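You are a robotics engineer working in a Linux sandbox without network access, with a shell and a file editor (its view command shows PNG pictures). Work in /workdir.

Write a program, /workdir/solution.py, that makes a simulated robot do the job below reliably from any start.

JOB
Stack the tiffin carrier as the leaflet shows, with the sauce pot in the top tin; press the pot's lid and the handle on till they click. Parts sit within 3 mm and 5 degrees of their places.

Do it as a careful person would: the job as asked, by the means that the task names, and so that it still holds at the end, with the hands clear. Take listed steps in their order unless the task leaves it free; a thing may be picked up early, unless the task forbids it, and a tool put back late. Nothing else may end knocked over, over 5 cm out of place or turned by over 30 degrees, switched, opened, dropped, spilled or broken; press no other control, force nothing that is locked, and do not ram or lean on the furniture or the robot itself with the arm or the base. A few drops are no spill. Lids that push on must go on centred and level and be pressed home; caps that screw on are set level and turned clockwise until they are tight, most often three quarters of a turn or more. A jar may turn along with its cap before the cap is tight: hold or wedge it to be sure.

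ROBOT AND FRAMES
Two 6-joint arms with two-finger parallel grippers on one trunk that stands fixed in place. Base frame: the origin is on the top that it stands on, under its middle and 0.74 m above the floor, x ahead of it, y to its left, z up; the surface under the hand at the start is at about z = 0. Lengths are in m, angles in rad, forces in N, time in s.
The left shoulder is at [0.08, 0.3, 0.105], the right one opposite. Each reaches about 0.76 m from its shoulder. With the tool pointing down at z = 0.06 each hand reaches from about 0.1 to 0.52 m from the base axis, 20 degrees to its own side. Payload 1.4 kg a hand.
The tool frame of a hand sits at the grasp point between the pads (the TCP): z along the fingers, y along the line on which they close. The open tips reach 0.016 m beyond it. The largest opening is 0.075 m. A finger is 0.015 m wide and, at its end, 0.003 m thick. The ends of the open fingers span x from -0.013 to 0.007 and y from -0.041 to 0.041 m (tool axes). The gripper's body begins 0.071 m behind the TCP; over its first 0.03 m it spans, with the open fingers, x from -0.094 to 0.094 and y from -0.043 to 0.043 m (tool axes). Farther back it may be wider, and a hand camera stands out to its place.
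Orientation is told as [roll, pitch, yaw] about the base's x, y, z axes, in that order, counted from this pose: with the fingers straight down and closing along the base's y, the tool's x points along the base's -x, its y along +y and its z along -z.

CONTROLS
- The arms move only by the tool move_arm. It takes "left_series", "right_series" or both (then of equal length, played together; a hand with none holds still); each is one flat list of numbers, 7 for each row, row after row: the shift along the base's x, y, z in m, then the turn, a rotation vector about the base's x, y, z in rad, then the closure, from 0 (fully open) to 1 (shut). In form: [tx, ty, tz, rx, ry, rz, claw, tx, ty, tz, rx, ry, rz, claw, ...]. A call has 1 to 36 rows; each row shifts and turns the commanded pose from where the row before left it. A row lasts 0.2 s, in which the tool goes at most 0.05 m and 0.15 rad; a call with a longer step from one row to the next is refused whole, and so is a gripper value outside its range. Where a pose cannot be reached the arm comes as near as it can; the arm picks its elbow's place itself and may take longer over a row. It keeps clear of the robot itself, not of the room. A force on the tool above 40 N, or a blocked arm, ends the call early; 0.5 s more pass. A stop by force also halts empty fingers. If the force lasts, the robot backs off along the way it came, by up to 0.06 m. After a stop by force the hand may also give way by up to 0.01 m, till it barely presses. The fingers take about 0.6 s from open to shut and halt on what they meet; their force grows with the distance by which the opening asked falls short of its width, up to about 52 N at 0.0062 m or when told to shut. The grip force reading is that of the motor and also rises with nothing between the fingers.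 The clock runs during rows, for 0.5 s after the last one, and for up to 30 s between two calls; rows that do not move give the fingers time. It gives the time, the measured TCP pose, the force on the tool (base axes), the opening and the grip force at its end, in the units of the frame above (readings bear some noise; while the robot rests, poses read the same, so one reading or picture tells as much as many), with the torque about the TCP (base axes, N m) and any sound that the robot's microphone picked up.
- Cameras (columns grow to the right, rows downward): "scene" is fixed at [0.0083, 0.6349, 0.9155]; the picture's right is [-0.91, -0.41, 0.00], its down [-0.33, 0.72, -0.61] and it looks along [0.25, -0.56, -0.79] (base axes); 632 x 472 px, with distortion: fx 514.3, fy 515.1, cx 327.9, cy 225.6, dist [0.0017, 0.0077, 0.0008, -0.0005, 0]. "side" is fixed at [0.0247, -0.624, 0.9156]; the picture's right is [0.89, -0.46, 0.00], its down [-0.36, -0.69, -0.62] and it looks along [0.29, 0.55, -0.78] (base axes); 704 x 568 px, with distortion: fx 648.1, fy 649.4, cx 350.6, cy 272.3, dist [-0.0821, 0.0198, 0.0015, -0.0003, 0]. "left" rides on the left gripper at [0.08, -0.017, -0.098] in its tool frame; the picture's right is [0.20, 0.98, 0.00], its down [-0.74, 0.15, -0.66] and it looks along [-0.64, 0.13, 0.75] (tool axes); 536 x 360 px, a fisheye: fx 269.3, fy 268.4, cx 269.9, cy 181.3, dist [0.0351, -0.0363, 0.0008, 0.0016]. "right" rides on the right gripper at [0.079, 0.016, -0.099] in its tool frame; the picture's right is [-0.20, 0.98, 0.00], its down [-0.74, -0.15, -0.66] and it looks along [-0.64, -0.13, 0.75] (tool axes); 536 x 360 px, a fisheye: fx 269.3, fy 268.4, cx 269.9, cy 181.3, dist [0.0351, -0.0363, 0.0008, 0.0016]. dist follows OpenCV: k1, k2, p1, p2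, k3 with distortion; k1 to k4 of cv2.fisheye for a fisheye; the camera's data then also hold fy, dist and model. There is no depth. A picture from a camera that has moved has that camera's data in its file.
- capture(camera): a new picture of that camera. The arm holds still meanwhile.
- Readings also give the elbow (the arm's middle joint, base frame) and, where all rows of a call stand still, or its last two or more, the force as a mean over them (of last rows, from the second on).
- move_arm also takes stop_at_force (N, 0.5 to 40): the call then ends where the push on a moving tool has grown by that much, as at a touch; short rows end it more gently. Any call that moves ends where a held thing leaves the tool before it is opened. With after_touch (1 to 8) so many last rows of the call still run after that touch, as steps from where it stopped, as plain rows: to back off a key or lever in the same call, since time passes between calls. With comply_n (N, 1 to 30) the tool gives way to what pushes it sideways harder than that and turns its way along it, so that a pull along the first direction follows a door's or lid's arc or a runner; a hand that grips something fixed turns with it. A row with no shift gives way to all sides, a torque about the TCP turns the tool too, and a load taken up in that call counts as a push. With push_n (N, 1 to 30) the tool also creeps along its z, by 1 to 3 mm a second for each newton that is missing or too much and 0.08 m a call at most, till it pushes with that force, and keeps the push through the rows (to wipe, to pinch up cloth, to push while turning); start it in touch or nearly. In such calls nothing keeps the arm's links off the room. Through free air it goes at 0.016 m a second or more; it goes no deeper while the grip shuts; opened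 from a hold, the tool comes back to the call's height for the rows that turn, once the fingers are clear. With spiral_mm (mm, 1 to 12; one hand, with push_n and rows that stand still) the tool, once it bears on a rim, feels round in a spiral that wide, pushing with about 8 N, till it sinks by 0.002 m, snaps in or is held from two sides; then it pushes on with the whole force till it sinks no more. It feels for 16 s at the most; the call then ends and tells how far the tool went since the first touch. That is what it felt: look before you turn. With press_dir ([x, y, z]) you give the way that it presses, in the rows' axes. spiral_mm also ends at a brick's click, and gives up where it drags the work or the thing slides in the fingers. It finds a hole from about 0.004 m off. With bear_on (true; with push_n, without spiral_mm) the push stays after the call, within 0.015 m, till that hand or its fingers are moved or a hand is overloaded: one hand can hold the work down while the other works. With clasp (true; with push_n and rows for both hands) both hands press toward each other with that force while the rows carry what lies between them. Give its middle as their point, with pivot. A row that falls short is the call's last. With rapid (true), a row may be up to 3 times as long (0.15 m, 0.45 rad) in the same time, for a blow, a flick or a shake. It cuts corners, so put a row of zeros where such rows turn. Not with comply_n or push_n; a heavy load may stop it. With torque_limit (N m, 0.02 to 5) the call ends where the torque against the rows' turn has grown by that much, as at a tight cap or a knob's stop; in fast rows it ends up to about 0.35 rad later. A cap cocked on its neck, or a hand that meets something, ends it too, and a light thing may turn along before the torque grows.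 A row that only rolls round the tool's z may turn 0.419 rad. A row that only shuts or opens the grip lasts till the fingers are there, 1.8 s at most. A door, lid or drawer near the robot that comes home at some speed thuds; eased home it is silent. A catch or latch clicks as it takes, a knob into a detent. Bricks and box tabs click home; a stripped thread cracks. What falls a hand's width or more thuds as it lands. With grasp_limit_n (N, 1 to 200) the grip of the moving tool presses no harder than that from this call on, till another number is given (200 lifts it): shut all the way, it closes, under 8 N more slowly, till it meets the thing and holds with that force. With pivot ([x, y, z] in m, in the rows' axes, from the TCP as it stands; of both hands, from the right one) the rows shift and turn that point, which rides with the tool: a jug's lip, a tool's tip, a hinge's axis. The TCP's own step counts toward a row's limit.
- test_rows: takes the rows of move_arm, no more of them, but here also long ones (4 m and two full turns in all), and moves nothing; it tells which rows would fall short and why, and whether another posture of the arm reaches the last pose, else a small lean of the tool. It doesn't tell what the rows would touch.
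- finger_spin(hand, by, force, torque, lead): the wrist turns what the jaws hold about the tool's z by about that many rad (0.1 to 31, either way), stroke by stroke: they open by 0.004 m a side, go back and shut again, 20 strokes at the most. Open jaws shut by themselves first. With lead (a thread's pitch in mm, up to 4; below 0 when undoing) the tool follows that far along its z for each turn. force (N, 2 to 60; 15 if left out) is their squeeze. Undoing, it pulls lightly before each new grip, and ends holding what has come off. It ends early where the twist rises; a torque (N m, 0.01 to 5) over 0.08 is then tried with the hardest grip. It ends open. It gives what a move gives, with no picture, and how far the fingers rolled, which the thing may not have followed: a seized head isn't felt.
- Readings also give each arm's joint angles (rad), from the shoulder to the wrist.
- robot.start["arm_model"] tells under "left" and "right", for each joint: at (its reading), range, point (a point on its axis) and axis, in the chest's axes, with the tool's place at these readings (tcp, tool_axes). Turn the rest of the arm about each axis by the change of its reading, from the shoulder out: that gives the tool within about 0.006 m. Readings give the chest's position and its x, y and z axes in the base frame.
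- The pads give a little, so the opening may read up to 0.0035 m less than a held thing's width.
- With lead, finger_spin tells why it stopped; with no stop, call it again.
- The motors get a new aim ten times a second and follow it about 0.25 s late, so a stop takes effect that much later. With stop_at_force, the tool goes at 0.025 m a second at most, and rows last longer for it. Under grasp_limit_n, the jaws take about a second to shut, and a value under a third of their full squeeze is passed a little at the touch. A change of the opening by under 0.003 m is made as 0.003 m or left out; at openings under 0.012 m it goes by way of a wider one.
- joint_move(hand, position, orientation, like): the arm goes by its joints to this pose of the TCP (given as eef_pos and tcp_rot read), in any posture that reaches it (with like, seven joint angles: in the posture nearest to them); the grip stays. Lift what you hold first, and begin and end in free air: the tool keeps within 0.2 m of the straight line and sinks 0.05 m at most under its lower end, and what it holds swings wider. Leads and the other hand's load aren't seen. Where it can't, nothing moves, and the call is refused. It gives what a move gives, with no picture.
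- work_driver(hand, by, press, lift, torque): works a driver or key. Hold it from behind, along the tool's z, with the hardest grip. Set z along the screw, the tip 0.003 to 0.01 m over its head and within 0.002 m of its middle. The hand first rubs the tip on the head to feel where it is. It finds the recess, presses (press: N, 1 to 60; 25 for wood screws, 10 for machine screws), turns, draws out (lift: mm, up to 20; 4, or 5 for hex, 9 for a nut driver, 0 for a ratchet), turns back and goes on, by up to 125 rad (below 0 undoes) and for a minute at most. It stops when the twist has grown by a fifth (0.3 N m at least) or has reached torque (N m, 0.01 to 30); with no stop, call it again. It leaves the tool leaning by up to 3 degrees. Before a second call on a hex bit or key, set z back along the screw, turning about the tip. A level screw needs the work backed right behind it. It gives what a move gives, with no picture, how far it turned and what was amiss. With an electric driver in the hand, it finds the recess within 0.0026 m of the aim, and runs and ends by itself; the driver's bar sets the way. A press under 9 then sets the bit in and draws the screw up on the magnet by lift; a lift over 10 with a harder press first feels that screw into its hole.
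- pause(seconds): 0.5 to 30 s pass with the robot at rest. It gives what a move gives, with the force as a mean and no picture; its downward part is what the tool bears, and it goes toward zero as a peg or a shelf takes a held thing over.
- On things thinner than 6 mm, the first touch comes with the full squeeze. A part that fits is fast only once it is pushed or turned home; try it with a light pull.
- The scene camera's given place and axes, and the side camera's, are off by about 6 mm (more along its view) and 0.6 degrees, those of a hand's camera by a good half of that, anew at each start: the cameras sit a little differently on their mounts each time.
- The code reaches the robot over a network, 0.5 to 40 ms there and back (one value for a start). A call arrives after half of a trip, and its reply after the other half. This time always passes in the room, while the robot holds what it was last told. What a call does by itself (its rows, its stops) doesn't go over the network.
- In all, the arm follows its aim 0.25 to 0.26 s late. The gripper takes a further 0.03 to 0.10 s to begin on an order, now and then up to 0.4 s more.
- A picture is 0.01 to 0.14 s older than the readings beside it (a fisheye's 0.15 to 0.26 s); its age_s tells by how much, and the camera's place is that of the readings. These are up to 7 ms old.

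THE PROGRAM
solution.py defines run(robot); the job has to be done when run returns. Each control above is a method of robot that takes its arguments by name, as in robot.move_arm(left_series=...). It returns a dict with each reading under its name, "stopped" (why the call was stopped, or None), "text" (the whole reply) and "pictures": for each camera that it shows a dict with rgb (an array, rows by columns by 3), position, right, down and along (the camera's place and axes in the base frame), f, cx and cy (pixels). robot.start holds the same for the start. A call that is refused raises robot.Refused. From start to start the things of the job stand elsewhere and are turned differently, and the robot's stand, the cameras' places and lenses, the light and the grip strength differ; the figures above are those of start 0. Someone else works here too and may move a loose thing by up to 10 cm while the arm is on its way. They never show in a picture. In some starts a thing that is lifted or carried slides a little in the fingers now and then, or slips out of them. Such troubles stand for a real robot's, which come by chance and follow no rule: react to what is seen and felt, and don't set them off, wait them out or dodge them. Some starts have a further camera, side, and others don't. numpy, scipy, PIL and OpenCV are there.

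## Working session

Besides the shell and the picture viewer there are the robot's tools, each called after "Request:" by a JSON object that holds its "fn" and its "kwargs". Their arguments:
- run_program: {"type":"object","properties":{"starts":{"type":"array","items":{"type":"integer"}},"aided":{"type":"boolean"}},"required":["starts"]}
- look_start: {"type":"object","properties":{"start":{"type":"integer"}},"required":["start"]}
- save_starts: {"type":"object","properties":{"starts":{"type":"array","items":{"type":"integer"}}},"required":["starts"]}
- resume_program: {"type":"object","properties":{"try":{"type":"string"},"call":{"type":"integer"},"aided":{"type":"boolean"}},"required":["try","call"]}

Start 0 reads:
time: 0.0
left_eef_pos: [0.3974, 0.2967, 0.1129]
left_tcp_rot: [-0.003, 0.023, 0.0]
left_force: [-0.3, 0.0, 0.3]
left_torque: [-0.02, 0.01, 0.04]
left_finger_gap: 0.075
left_finger_force: 0.1
left_joint angles: [0.007, 0.45, 0.0, 1.325, 1.391, 1.567, 0.007]
left_elbow: [0.1951, 0.299, 0.343]
right_eef_pos: [0.3982, -0.2969, 0.1196]
right_tcp_rot: [0.004, 0.03, 0.002]
right_force: [0.1, 0.4, -0.4]
right_torque: [0.03, -0.01, 0.01]
right_finger_gap: 0.075
right_finger_force: 0.0
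right_joint angles: [0.007, 0.463, 0.0, 1.281, 1.429, 1.567, 0.005]
right_elbow: [0.198, -0.2992, 0.3409]
chest position: [-0.0002, 0.0001, 0.105]
chest axes: [[1.0, 0.0, 0.0], [0.0, 1.0, 0.0], [0.0, 0.0, 1.0]]
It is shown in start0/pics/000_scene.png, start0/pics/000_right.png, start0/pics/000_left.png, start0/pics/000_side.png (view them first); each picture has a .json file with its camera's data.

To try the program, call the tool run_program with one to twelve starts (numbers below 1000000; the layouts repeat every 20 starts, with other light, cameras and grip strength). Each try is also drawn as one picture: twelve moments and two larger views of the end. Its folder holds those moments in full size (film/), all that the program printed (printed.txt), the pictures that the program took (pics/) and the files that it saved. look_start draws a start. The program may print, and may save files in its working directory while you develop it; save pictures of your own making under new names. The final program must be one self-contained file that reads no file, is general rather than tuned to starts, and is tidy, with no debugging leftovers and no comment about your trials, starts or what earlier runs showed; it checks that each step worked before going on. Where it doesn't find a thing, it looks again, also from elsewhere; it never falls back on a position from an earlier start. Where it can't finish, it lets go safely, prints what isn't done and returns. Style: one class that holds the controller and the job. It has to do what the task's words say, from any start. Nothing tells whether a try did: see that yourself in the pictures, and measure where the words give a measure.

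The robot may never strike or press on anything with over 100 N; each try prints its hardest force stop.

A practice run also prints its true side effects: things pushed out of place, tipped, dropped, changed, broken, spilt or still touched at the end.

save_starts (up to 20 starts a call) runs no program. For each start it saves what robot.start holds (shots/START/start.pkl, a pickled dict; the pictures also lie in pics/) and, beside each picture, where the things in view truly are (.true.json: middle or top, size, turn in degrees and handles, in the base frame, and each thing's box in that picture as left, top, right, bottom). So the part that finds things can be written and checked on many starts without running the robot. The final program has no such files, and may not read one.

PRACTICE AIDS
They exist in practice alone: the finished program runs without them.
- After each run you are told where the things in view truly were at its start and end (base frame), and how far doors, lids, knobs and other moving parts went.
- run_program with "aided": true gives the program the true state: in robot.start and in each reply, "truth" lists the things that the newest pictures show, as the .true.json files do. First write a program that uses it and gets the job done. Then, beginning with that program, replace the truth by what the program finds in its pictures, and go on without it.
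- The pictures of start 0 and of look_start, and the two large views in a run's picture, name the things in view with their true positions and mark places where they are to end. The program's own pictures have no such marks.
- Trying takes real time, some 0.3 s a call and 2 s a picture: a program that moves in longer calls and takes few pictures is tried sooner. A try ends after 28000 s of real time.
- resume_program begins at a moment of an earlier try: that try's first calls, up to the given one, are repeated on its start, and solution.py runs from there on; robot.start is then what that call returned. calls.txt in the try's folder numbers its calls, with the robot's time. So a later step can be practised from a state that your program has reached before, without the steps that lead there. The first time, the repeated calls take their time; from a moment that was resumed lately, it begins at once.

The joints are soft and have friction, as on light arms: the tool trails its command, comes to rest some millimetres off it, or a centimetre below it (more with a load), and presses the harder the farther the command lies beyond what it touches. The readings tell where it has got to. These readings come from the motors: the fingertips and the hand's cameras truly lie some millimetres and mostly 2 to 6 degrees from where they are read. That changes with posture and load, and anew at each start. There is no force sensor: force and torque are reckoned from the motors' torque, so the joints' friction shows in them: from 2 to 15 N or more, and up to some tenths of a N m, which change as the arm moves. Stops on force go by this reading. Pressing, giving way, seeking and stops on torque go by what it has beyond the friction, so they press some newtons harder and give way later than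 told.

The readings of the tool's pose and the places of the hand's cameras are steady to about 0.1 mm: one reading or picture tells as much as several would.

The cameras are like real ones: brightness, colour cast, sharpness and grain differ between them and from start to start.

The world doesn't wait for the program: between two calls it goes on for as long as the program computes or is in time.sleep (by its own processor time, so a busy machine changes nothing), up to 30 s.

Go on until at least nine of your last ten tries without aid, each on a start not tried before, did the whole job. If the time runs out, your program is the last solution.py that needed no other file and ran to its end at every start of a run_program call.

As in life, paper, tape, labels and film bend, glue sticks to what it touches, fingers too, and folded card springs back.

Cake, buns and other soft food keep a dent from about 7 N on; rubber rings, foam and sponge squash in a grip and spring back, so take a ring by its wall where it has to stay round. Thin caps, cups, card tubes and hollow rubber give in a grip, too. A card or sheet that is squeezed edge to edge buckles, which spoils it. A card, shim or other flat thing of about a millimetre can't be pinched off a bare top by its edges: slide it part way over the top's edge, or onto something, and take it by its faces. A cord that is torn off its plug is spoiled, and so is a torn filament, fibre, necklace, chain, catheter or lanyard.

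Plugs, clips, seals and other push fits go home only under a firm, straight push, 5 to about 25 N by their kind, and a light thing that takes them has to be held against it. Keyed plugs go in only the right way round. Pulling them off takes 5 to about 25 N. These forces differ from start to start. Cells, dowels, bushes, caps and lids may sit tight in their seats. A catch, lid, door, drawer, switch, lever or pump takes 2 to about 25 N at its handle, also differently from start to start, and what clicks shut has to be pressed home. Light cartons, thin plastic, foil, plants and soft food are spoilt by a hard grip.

```bash
cd /workdir; ls -laR . | head -50; cat start0/pics/*.json
```

```text
.:
total 16
drwxr-xr-x  4 agent agent 4096 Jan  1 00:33 .
drwxr-xr-x 22 root  root  4096 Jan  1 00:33 ..
drwxr-xr-x  2 agent agent 4096 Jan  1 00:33 pics
drwxr-xr-x  3 agent agent 4096 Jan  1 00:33 start0

./pics:
total 8
drwxr-xr-x 2 agent agent 4096 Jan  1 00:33 .
drwxr-xr-x 4 agent agent 4096 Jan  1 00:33 ..

./start0:
total 12
drwxr-xr-x 3 agent agent 4096 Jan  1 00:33 .
drwxr-xr-x 4 agent agent 4096 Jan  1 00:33 ..
drwxr-xr-x 2 agent agent 4096 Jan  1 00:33 pics

./start0/pics:
total 1452
drwxr-xr-x 2 agent agent   4096 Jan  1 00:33 .
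drwxr-xr-x 3 agent agent   4096 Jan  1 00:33 ..
-rw-r--r-- 1 agent agent    273 Jan  1  1970 000_left.json
-rw-r--r-- 1 agent agent 258533 Jan  1  1970 000_left.png
-rw-r--r-- 1 agent agent    276 Jan  1  1970 000_right.json
-rw-r--r-- 1 agent agent 244459 Jan  1  1970 000_right.png
-rw-r--r-- 1 agent agent    277 Jan  1  1970 000_scene.json
-rw-r--r-- 1 agent agent 390849 Jan  1  1970 000_scene.png
-rw-r--r-- 1 agent agent    277 Jan  1  1970 000_side.json
-rw-r--r-- 1 agent agent 561035 Jan  1  1970 000_side.png
{"position": [0.3188, 0.2802, 0.2125], "right": [-0.2018, 0.9794, 0.0007], "down": [0.7544, 0.155, 0.6378], "along": [0.6246, 0.1292, -0.7702], "f": 269.3, "cx": 269.9, "cy": 181.3, "fy": 268.4, "dist": [0.0351, -0.0363, 0.0008, 0.0016], "model": "fisheye", "age_s": 0.185}{"position": [0.3217, -0.2806, 0.2214], "right": [0.2026, 0.9793, -0.0028], "down": [0.7584, -0.1551, 0.6331], "along": [0.6195, -0.1303, -0.774], "f": 269.3, "cx": 269.9, "cy": 181.3, "fy": 268.4, "dist": [0.0351, -0.0363, 0.0008, 0.0016], "model": "fisheye", "age_s": 0.253}{"position": [0.0083, 0.6349, 0.9155], "right": [-0.9115, -0.4113, 0.0], "down": [-0.3262, 0.7229, -0.6091], "along": [0.2505, -0.5552, -0.7931], "f": 514.3, "cx": 327.9, "cy": 225.6, "fy": 515.1, "dist": [0.0017, 0.0077, 0.0008, -0.0005, 0], "model": "radial", "age_s": 0.037}{"position": [0.0247, -0.624, 0.9156], "right": [0.8866, -0.4625, 0.0], "down": [-0.3613, -0.6926, -0.6243], "along": [0.2887, 0.5536, -0.7812], "f": 648.1, "cx": 350.6, "cy": 272.3, "fy": 649.4, "dist": [-0.0821, 0.0198, 0.0015, -0.0003, 0], "model": "radial", "age_s": 0.063}
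```

View /workdir/start0/pics/000_scene.png

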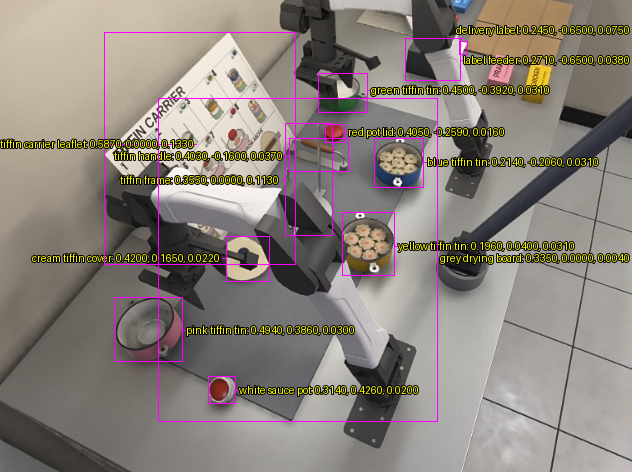

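View /workdir/start0/pics/000_side.png

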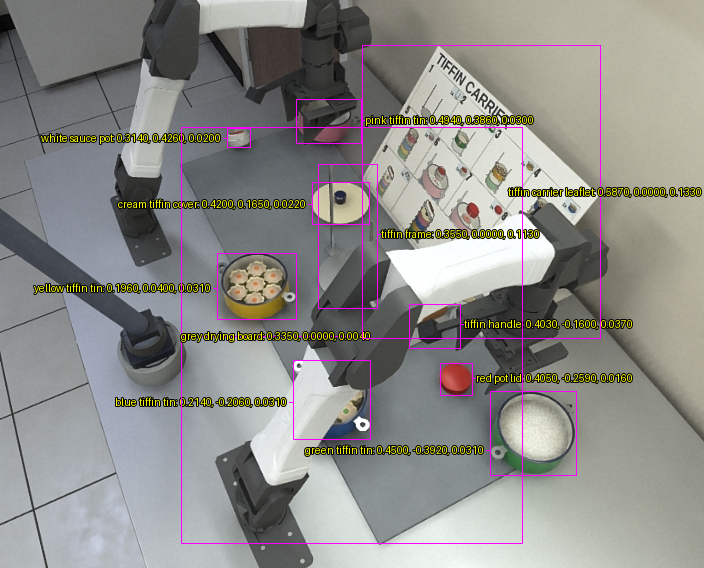

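View /workdir/start0/pics/000_left.png

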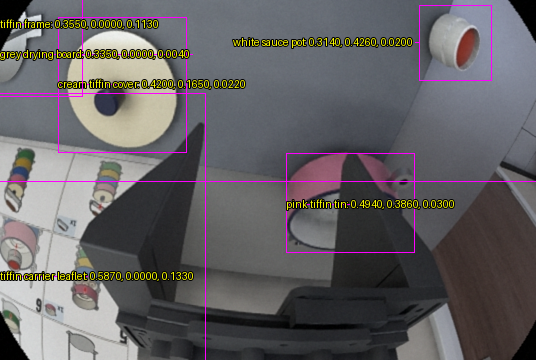

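View /workdir/start0/pics/000_right.png

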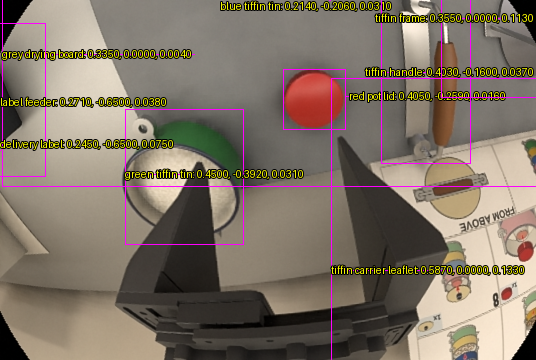

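Request:
{"fn": "save_starts", "kwargs": {"starts": [0,1,2,3,4,5,6,7,8,9,10,11,12,13,14,15,16,17,18,19]}}

```text
shots/0: start.pkl, pics/000_scene.true.json, pics/000_right.true.json, pics/000_left.true.json, pics/000_side.true.json
shots/1: start.pkl, pics/000_scene.true.json, pics/000_right.true.json, pics/000_left.true.json, pics/000_side.true.json
shots/2: start.pkl, pics/000_scene.true.json, pics/000_right.true.json, pics/000_left.true.json, pics/000_side.true.json
shots/3: start.pkl, pics/000_scene.true.json, pics/000_right.true.json, pics/000_left.true.json, pics/000_side.true.json
shots/4: start.pkl, pics/000_scene.true.json, pics/000_right.true.json, pics/000_left.true.json, pics/000_side.true.json
shots/5: start.pkl, pics/000_scene.true.json, pics/000_right.true.json, pics/000_left.true.json, pics/000_side.true.json
shots/6: start.pkl, pics/000_scene.true.json, pics/000_right.true.json, pics/000_left.true.json, pics/000_side.true.json
shots/7: start.pkl, pics/000_scene.true.json, pics/000_right.true.json, pics/000_left.true.json, pics/000_side.true.json
shots/8: start.pkl, pics/000_scene.true.json, pics/000_right.true.json, pics/000_left.true.json, pics/000_side.true.json
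shots/9: start.pkl, pics/000_scene.true.json, pics/000_right.true.json, pics/000_left.true.json, pics/000_side.true.json
shots/10: start.pkl, pics/000_scene.true.json, pics/000_right.true.json, pics/000_left.true.json, pics/000_side.true.json
shots/11: start.pkl, pics/000_scene.true.json, pics/000_right.true.json, pics/000_left.true.json, pics/000_side.true.json
shots/12: start.pkl, pics/000_scene.true.json, pics/000_right.true.json, pics/000_left.true.json, pics/000_side.true.json
shots/13: start.pkl, pics/000_scene.true.json, pics/000_right.true.json, pics/000_left.true.json, pics/000_side.true.json
shots/14: start.pkl, pics/000_scene.true.json, pics/000_right.true.json, pics/000_left.true.json, pics/000_side.true.json
shots/15: start.pkl, pics/000_scene.true.json, pics/000_right.true.json, pics/000_left.true.json, pics/000_side.true.json
shots/16: start.pkl, pics/000_scene.true.json, pics/000_right.true.json, pics/000_left.true.json, pics/000_side.true.json
shots/17: start.pkl, pics/000_scene.true.json, pics/000_right.true.json, pics/000_left.true.json, pics/000_side.true.json
shots/18: start.pkl, pics/000_scene.true.json, pics/000_right.true.json, pics/000_left.true.json, pics/000_side.true.json
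shots/19: start.pkl, pics/000_scene.true.json, pics/000_right.true.json, pics/000_left.true.json, pics/000_side.true.json
```

```bash
cd /workdir; nproc; free -g; python3 -c "import numpy, scipy, cv2, PIL, sys; print(sys.version, numpy.__version__, scipy.__version__, cv2.__version__, PIL.__version__)"; pip list 2>/dev/null | head -50
```

```text
2
               total        used        free      shared  buff/cache   available
Mem:               3           0           3           0           0           3
Swap:              0           0           0
3.13.15 (main, Aug  5 2026, 12:25:43) [GCC 15.3.0] 2.3.5 1.16.1 4.12.0 12.3.0
```

```bash
cd /workdir; ls shots/0 shots/0/pics shots/1/pics; cat shots/0/pics/000_scene.true.json; echo; python3 -c "
import pickle
d=pickle.load(open('shots/0/start.pkl','rb'))
for k,v in d.items():
    if k=='pictures':
        for c,p in v.items(): print(c,{a:(b if a!='rgb' else b.shape) for a,b in p.items()})
    else: print(k,repr(v))
"
```

```text
shots/0:
pics
start.pkl

shots/0/pics:
000_left.json
000_left.png
000_left.true.json
000_right.json
000_right.png
000_right.true.json
000_scene.json
000_scene.png
000_scene.true.json
000_side.json
000_side.png
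000_side.true.json

shots/1/pics:
000_left.json
000_left.png
000_left.true.json
000_right.json
000_right.png
000_right.true.json
000_scene.json
000_scene.png
000_scene.true.json
000_side.json
000_side.png
000_side.true.json
{"time_s": 0.0, "things": [{"name": "green tiffin tin", "centre": [0.45, -0.392, 0.031], "size": [0.155, 0.111, 0.045], "yaw": 4.0, "tilt": 0, "foot_top_z": [0.008, 0.053], "handles": [[0.453, -0.445, 0.046]], "box": [318, 73, 367, 112]}, {"name": "yellow tiffin tin", "centre": [0.196, 0.04, 0.031], "size": [0.155, 0.111, 0.045], "yaw": 124.0, "tilt": 0, "foot_top_z": [0.008, 0.053], "handles": [[0.24, 0.07, 0.046]], "box": [342, 212, 394, 275]}, {"name": "blue tiffin tin", "centre": [0.214, -0.206, 0.031], "size": [0.155, 0.111, 0.045], "yaw": 107.0, "tilt": 0, "foot_top_z": [0.008, 0.053], "handles": [[0.265, -0.19, 0.046]], "box": [374, 138, 423, 187]}, {"name": "pink tiffin tin", "centre": [0.494, 0.386, 0.03], "size": [0.155, 0.111, 0.045], "yaw": -26.0, "tilt": 10, "foot_top_z": [-0.008, 0.068], "handles": [[0.473, 0.338, 0.049]], "box": [115, 297, 182, 361]}, {"name": "white sauce pot", "centre": [0.314, 0.426, 0.02], "size": [0.045, 0.045, 0.027], "yaw": 136.0, "tilt": 23, "foot_top_z": [-0.005, 0.045], "box": [208, 376, 235, 403]}, {"name": "cream tiffin cover", "centre": [0.42, 0.165, 0.022], "size": [0.11, 0.11, 0.028], "yaw": -90.0, "tilt": 0, "foot_top_z": [0.008, 0.036], "handles": [[0.42, 0.165, 0.027]], "box": [226, 236, 269, 281]}, {"name": "red pot lid", "centre": [0.405, -0.259, 0.016], "size": [0.049, 0.049, 0.016], "yaw": 136.0, "tilt": 0, "foot_top_z": [0.008, 0.024], "box": [325, 124, 344, 142]}, {"name": "tiffin handle", "centre": [0.403, -0.16, 0.037], "size": [0.155, 0.026, 0.057], "yaw": 0.0, "tilt": 0, "foot_top_z": [0.008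, 0.065], "handles": [[0.403, -0.16, 0.056]], "box": [289, 138, 348, 171]}, {"name": "tiffin frame", "centre": [0.355, 0.0, 0.113], "size": [0.156, 0.112, 0.209], "yaw": -90.0, "tilt": 0, "foot_top_z": [0.008, 0.217], "handles": [[0.355, -0.068, 0.158]], "box": [285, 123, 332, 235]}, {"name": "grey drying board", "centre": [0.335, 0.0, 0.004], "size": [0.84, 0.31, 0.008], "yaw": -90.0, "tilt": 0, "foot_top_z": [0.0, 0.008], "box": [158, 98, 437, 421]}, {"name": "tiffin carrier leaflet", "centre": [0.587, 0.0, 0.133], "size": [0.42, 0.193, 0.265], "yaw": -90.0, "tilt": 0, "foot_top_z": [0.0, 0.265], "box": [104, 32, 295, 264]}, {"name": "label feeder", "centre": [0.271, -0.65, 0.038], "size": [0.12, 0.118, 0.075], "yaw": -90.0, "tilt": 0, "foot_top_z": [0.0, 0.075], "box": [405, 38, 460, 80]}, {"name": "delivery label", "centre": [0.245, -0.65, 0.075], "size": [0.076, 0.114, 0.0], "yaw": -90.0, "tilt": 0, "foot_top_z": [0.075, 0.076], "box": [459, 41, 467, 54]}]}
stopped None
text 'time: 0.0\nleft_eef_pos: [0.3974, 0.2967, 0.1129]\nleft_tcp_rot: [-0.003, 0.023, 0.0]\nleft_force: [-0.3, 0.0, 0.3]\nleft_torque: [-0.02, 0.01, 0.04]\nleft_finger_gap: 0.075\nleft_finger_force: 0.1\nleft_joint angles: [0.007, 0.45, 0.0, 1.325, 1.391, 1.567, 0.007]\nleft_elbow: [0.1951, 0.299, 0.343]\nright_eef_pos: [0.3982, -0.2969, 0.1196]\nright_tcp_rot: [0.004, 0.03, 0.002]\nright_force: [0.1, 0.4, -0.4]\nright_torque: [0.03, -0.01, 0.01]\nright_finger_gap: 0.075\nright_finger_force: 0.0\nright_joint angles: [0.007, 0.463, 0.0, 1.281, 1.429, 1.567, 0.005]\nright_elbow: [0.198, -0.2992, 0.3409]\nchest position: [-0.0002, 0.0001, 0.105]\nchest axes: [[1.0, 0.0, 0.0], [0.0, 1.0, 0.0], [0.0, 0.0, 1.0]]'
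time 0.0
left_eef_pos [0.3974, 0.2967, 0.1129]
left_tcp_rot [-0.003, 0.023, 0.0]
left_force [-0.3, 0.0, 0.3]
left_torque [-0.02, 0.01, 0.04]
left_finger_gap 0.075
left_finger_force 0.1
left_joint angles [0.007, 0.45, 0.0, 1.325, 1.391, 1.567, 0.007]
left_elbow [0.1951, 0.299, 0.343]
right_eef_pos [0.3982, -0.2969, 0.1196]
right_tcp_rot [0.004, 0.03, 0.002]
right_force [0.1, 0.4, -0.4]
right_torque [0.03, -0.01, 0.01]
right_finger_gap 0.075
right_finger_force 0.0
right_joint angles [0.007, 0.463, 0.0, 1.281, 1.429, 1.567, 0.005]
right_elbow [0.198, -0.2992, 0.3409]
chest position [-0.0002, 0.0001, 0.105]
chest axes [[1.0, 0.0, 0.0], [0.0, 1.0, 0.0], [0.0, 0.0, 1.0]]
scene {'position': array([0.0083, 0.6349, 0.9155]), 'right': array([-0.9115, -0.4113,  0.    ]), 'down': array([-0.3262,  0.7229, -0.6091]), 'along': array([ 0.2505, -0.5552, -0.7931]), 'f': 514.3, 'cx': 327.9, 'cy': 225.6, 'fy': 515.1, 'dist': array([ 0.0017,  0.0077,  0.0008, -0.0005,  0.    ]), 'model': 'radial', 'age_s': 0.037, 'rgb': (472, 632, 3)}
right {'position': array([ 0.3217, -0.2806,  0.2214]), 'right': array([ 0.2026,  0.9793, -0.0028]), 'down': array([ 0.7584, -0.1551,  0.6331]), 'along': array([ 0.6195, -0.1303, -0.774 ]), 'f': 269.3, 'cx': 269.9, 'cy': 181.3, 'fy': 268.4, 'dist': array([ 0.0351, -0.0363,  0.0008,  0.0016]), 'model': 'fisheye', 'age_s': 0.253, 'rgb': (360, 536, 3)}
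left {'position': array([0.3188, 0.2802, 0.2125]), 'right': array([-2.018e-01,  9.794e-01,  7.000e-04]), 'down': array([0.7544, 0.155 , 0.6378]), 'along': array([ 0.6246,  0.1292, -0.7702]), 'f': 269.3, 'cx': 269.9, 'cy': 181.3, 'fy': 268.4, 'dist': array([ 0.0351, -0.0363,  0.0008,  0.0016]), 'model': 'fisheye', 'age_s': 0.185, 'rgb': (360, 536, 3)}
side {'position': array([ 0.0247, -0.624 ,  0.9156]), 'right': array([ 0.8866, -0.4625,  0.    ]), 'down': array([-0.3613, -0.6926, -0.6243]), 'along': array([ 0.2887,  0.5536, -0.7812]), 'f': 648.1, 'cx': 350.6, 'cy': 272.3, 'fy': 649.4, 'dist': array([-0.0821,  0.0198,  0.0015, -0.0003,  0.    ]), 'model': 'radial', 'age_s': 0.063, 'rgb': (568, 704, 3)}
arm_model {'left': {'at': [0.00663, 0.44995, 0.0, 1.32453, 1.3905, 1.56643, 0.00611], 'range': [[-2.58309, 3.01942], [-1.53589, 2.05949], [0.0, 0.0], [0.03491, 3.05433], [-1.53589, 1.53589], [0.03491, 3.10669], [-2.05949, 2.05949]], 'point': [[0.06, 0.3, -0.0409], [0.08, 0.2998, 0.0], [0.08, 0.2998, 0.0], [0.1948, 0.2991, 0.2378], [0.4469, 0.2974, 0.247], [0.4846, 0.2972, 0.1721], [0.4443, 0.2973, 0.1377]], 'axis': [[0.0, 0.0, -1.0], [0.0067, 1.0, 0.0], [0.0, 0.0, 0.0], [0.0067, 1.0, 0.0], [0.0067, 1.0, 0.0], [0.9997, -0.0067, -0.0234], [0.0234, 0.0042, 0.9997]], 'slides': [False, False, False, False, False, False, False], 'tcp': [0.3973, 0.2968, 0.0078], 'tool_axes': [[-0.9997, 0.0005, 0.0234], [0.0004, 1.0, -0.0042], [-0.0234, -0.0042, -0.9997]]}, 'right': {'at': [0.00646, 0.46164, 0.0, 1.28107, 1.4289, 1.56713, 0.00559], 'range': [[-2.58309, 3.01942], [-1.53589, 2.05949], [0.0, 0.0], [0.03491, 3.05433], [-1.53589, 1.53589], [0.03491, 3.10669], [-2.05949, 2.05949]], 'point': [[0.06, -0.3, -0.0409], [0.08, -0.2998, 0.0], [0.08, -0.2998, 0.0], [0.1976, -0.2991, 0.2364], [0.4492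, -0.2974, 0.2536], [0.4865, -0.2972, 0.1784], [0.4459, -0.2974, 0.1443]], 'axis': [[0.0, 0.0, 1.0], [-0.0065, 1.0, 0.0], [0.0, 0.0, 0.0], [-0.0065, 1.0, 0.0], [-0.0065, 1.0, 0.0], [-0.9995, -0.0065, 0.0301], [-0.0302, 0.0036, -0.9995]], 'slides': [False, False, False, False, False, False, False], 'tcp': [0.398, -0.2969, 0.0147], 'tool_axes': [[-0.9995, -0.001, 0.0302], [-0.0008, 1.0, 0.0036], [-0.0302, 0.0036, -0.9995]]}}
```

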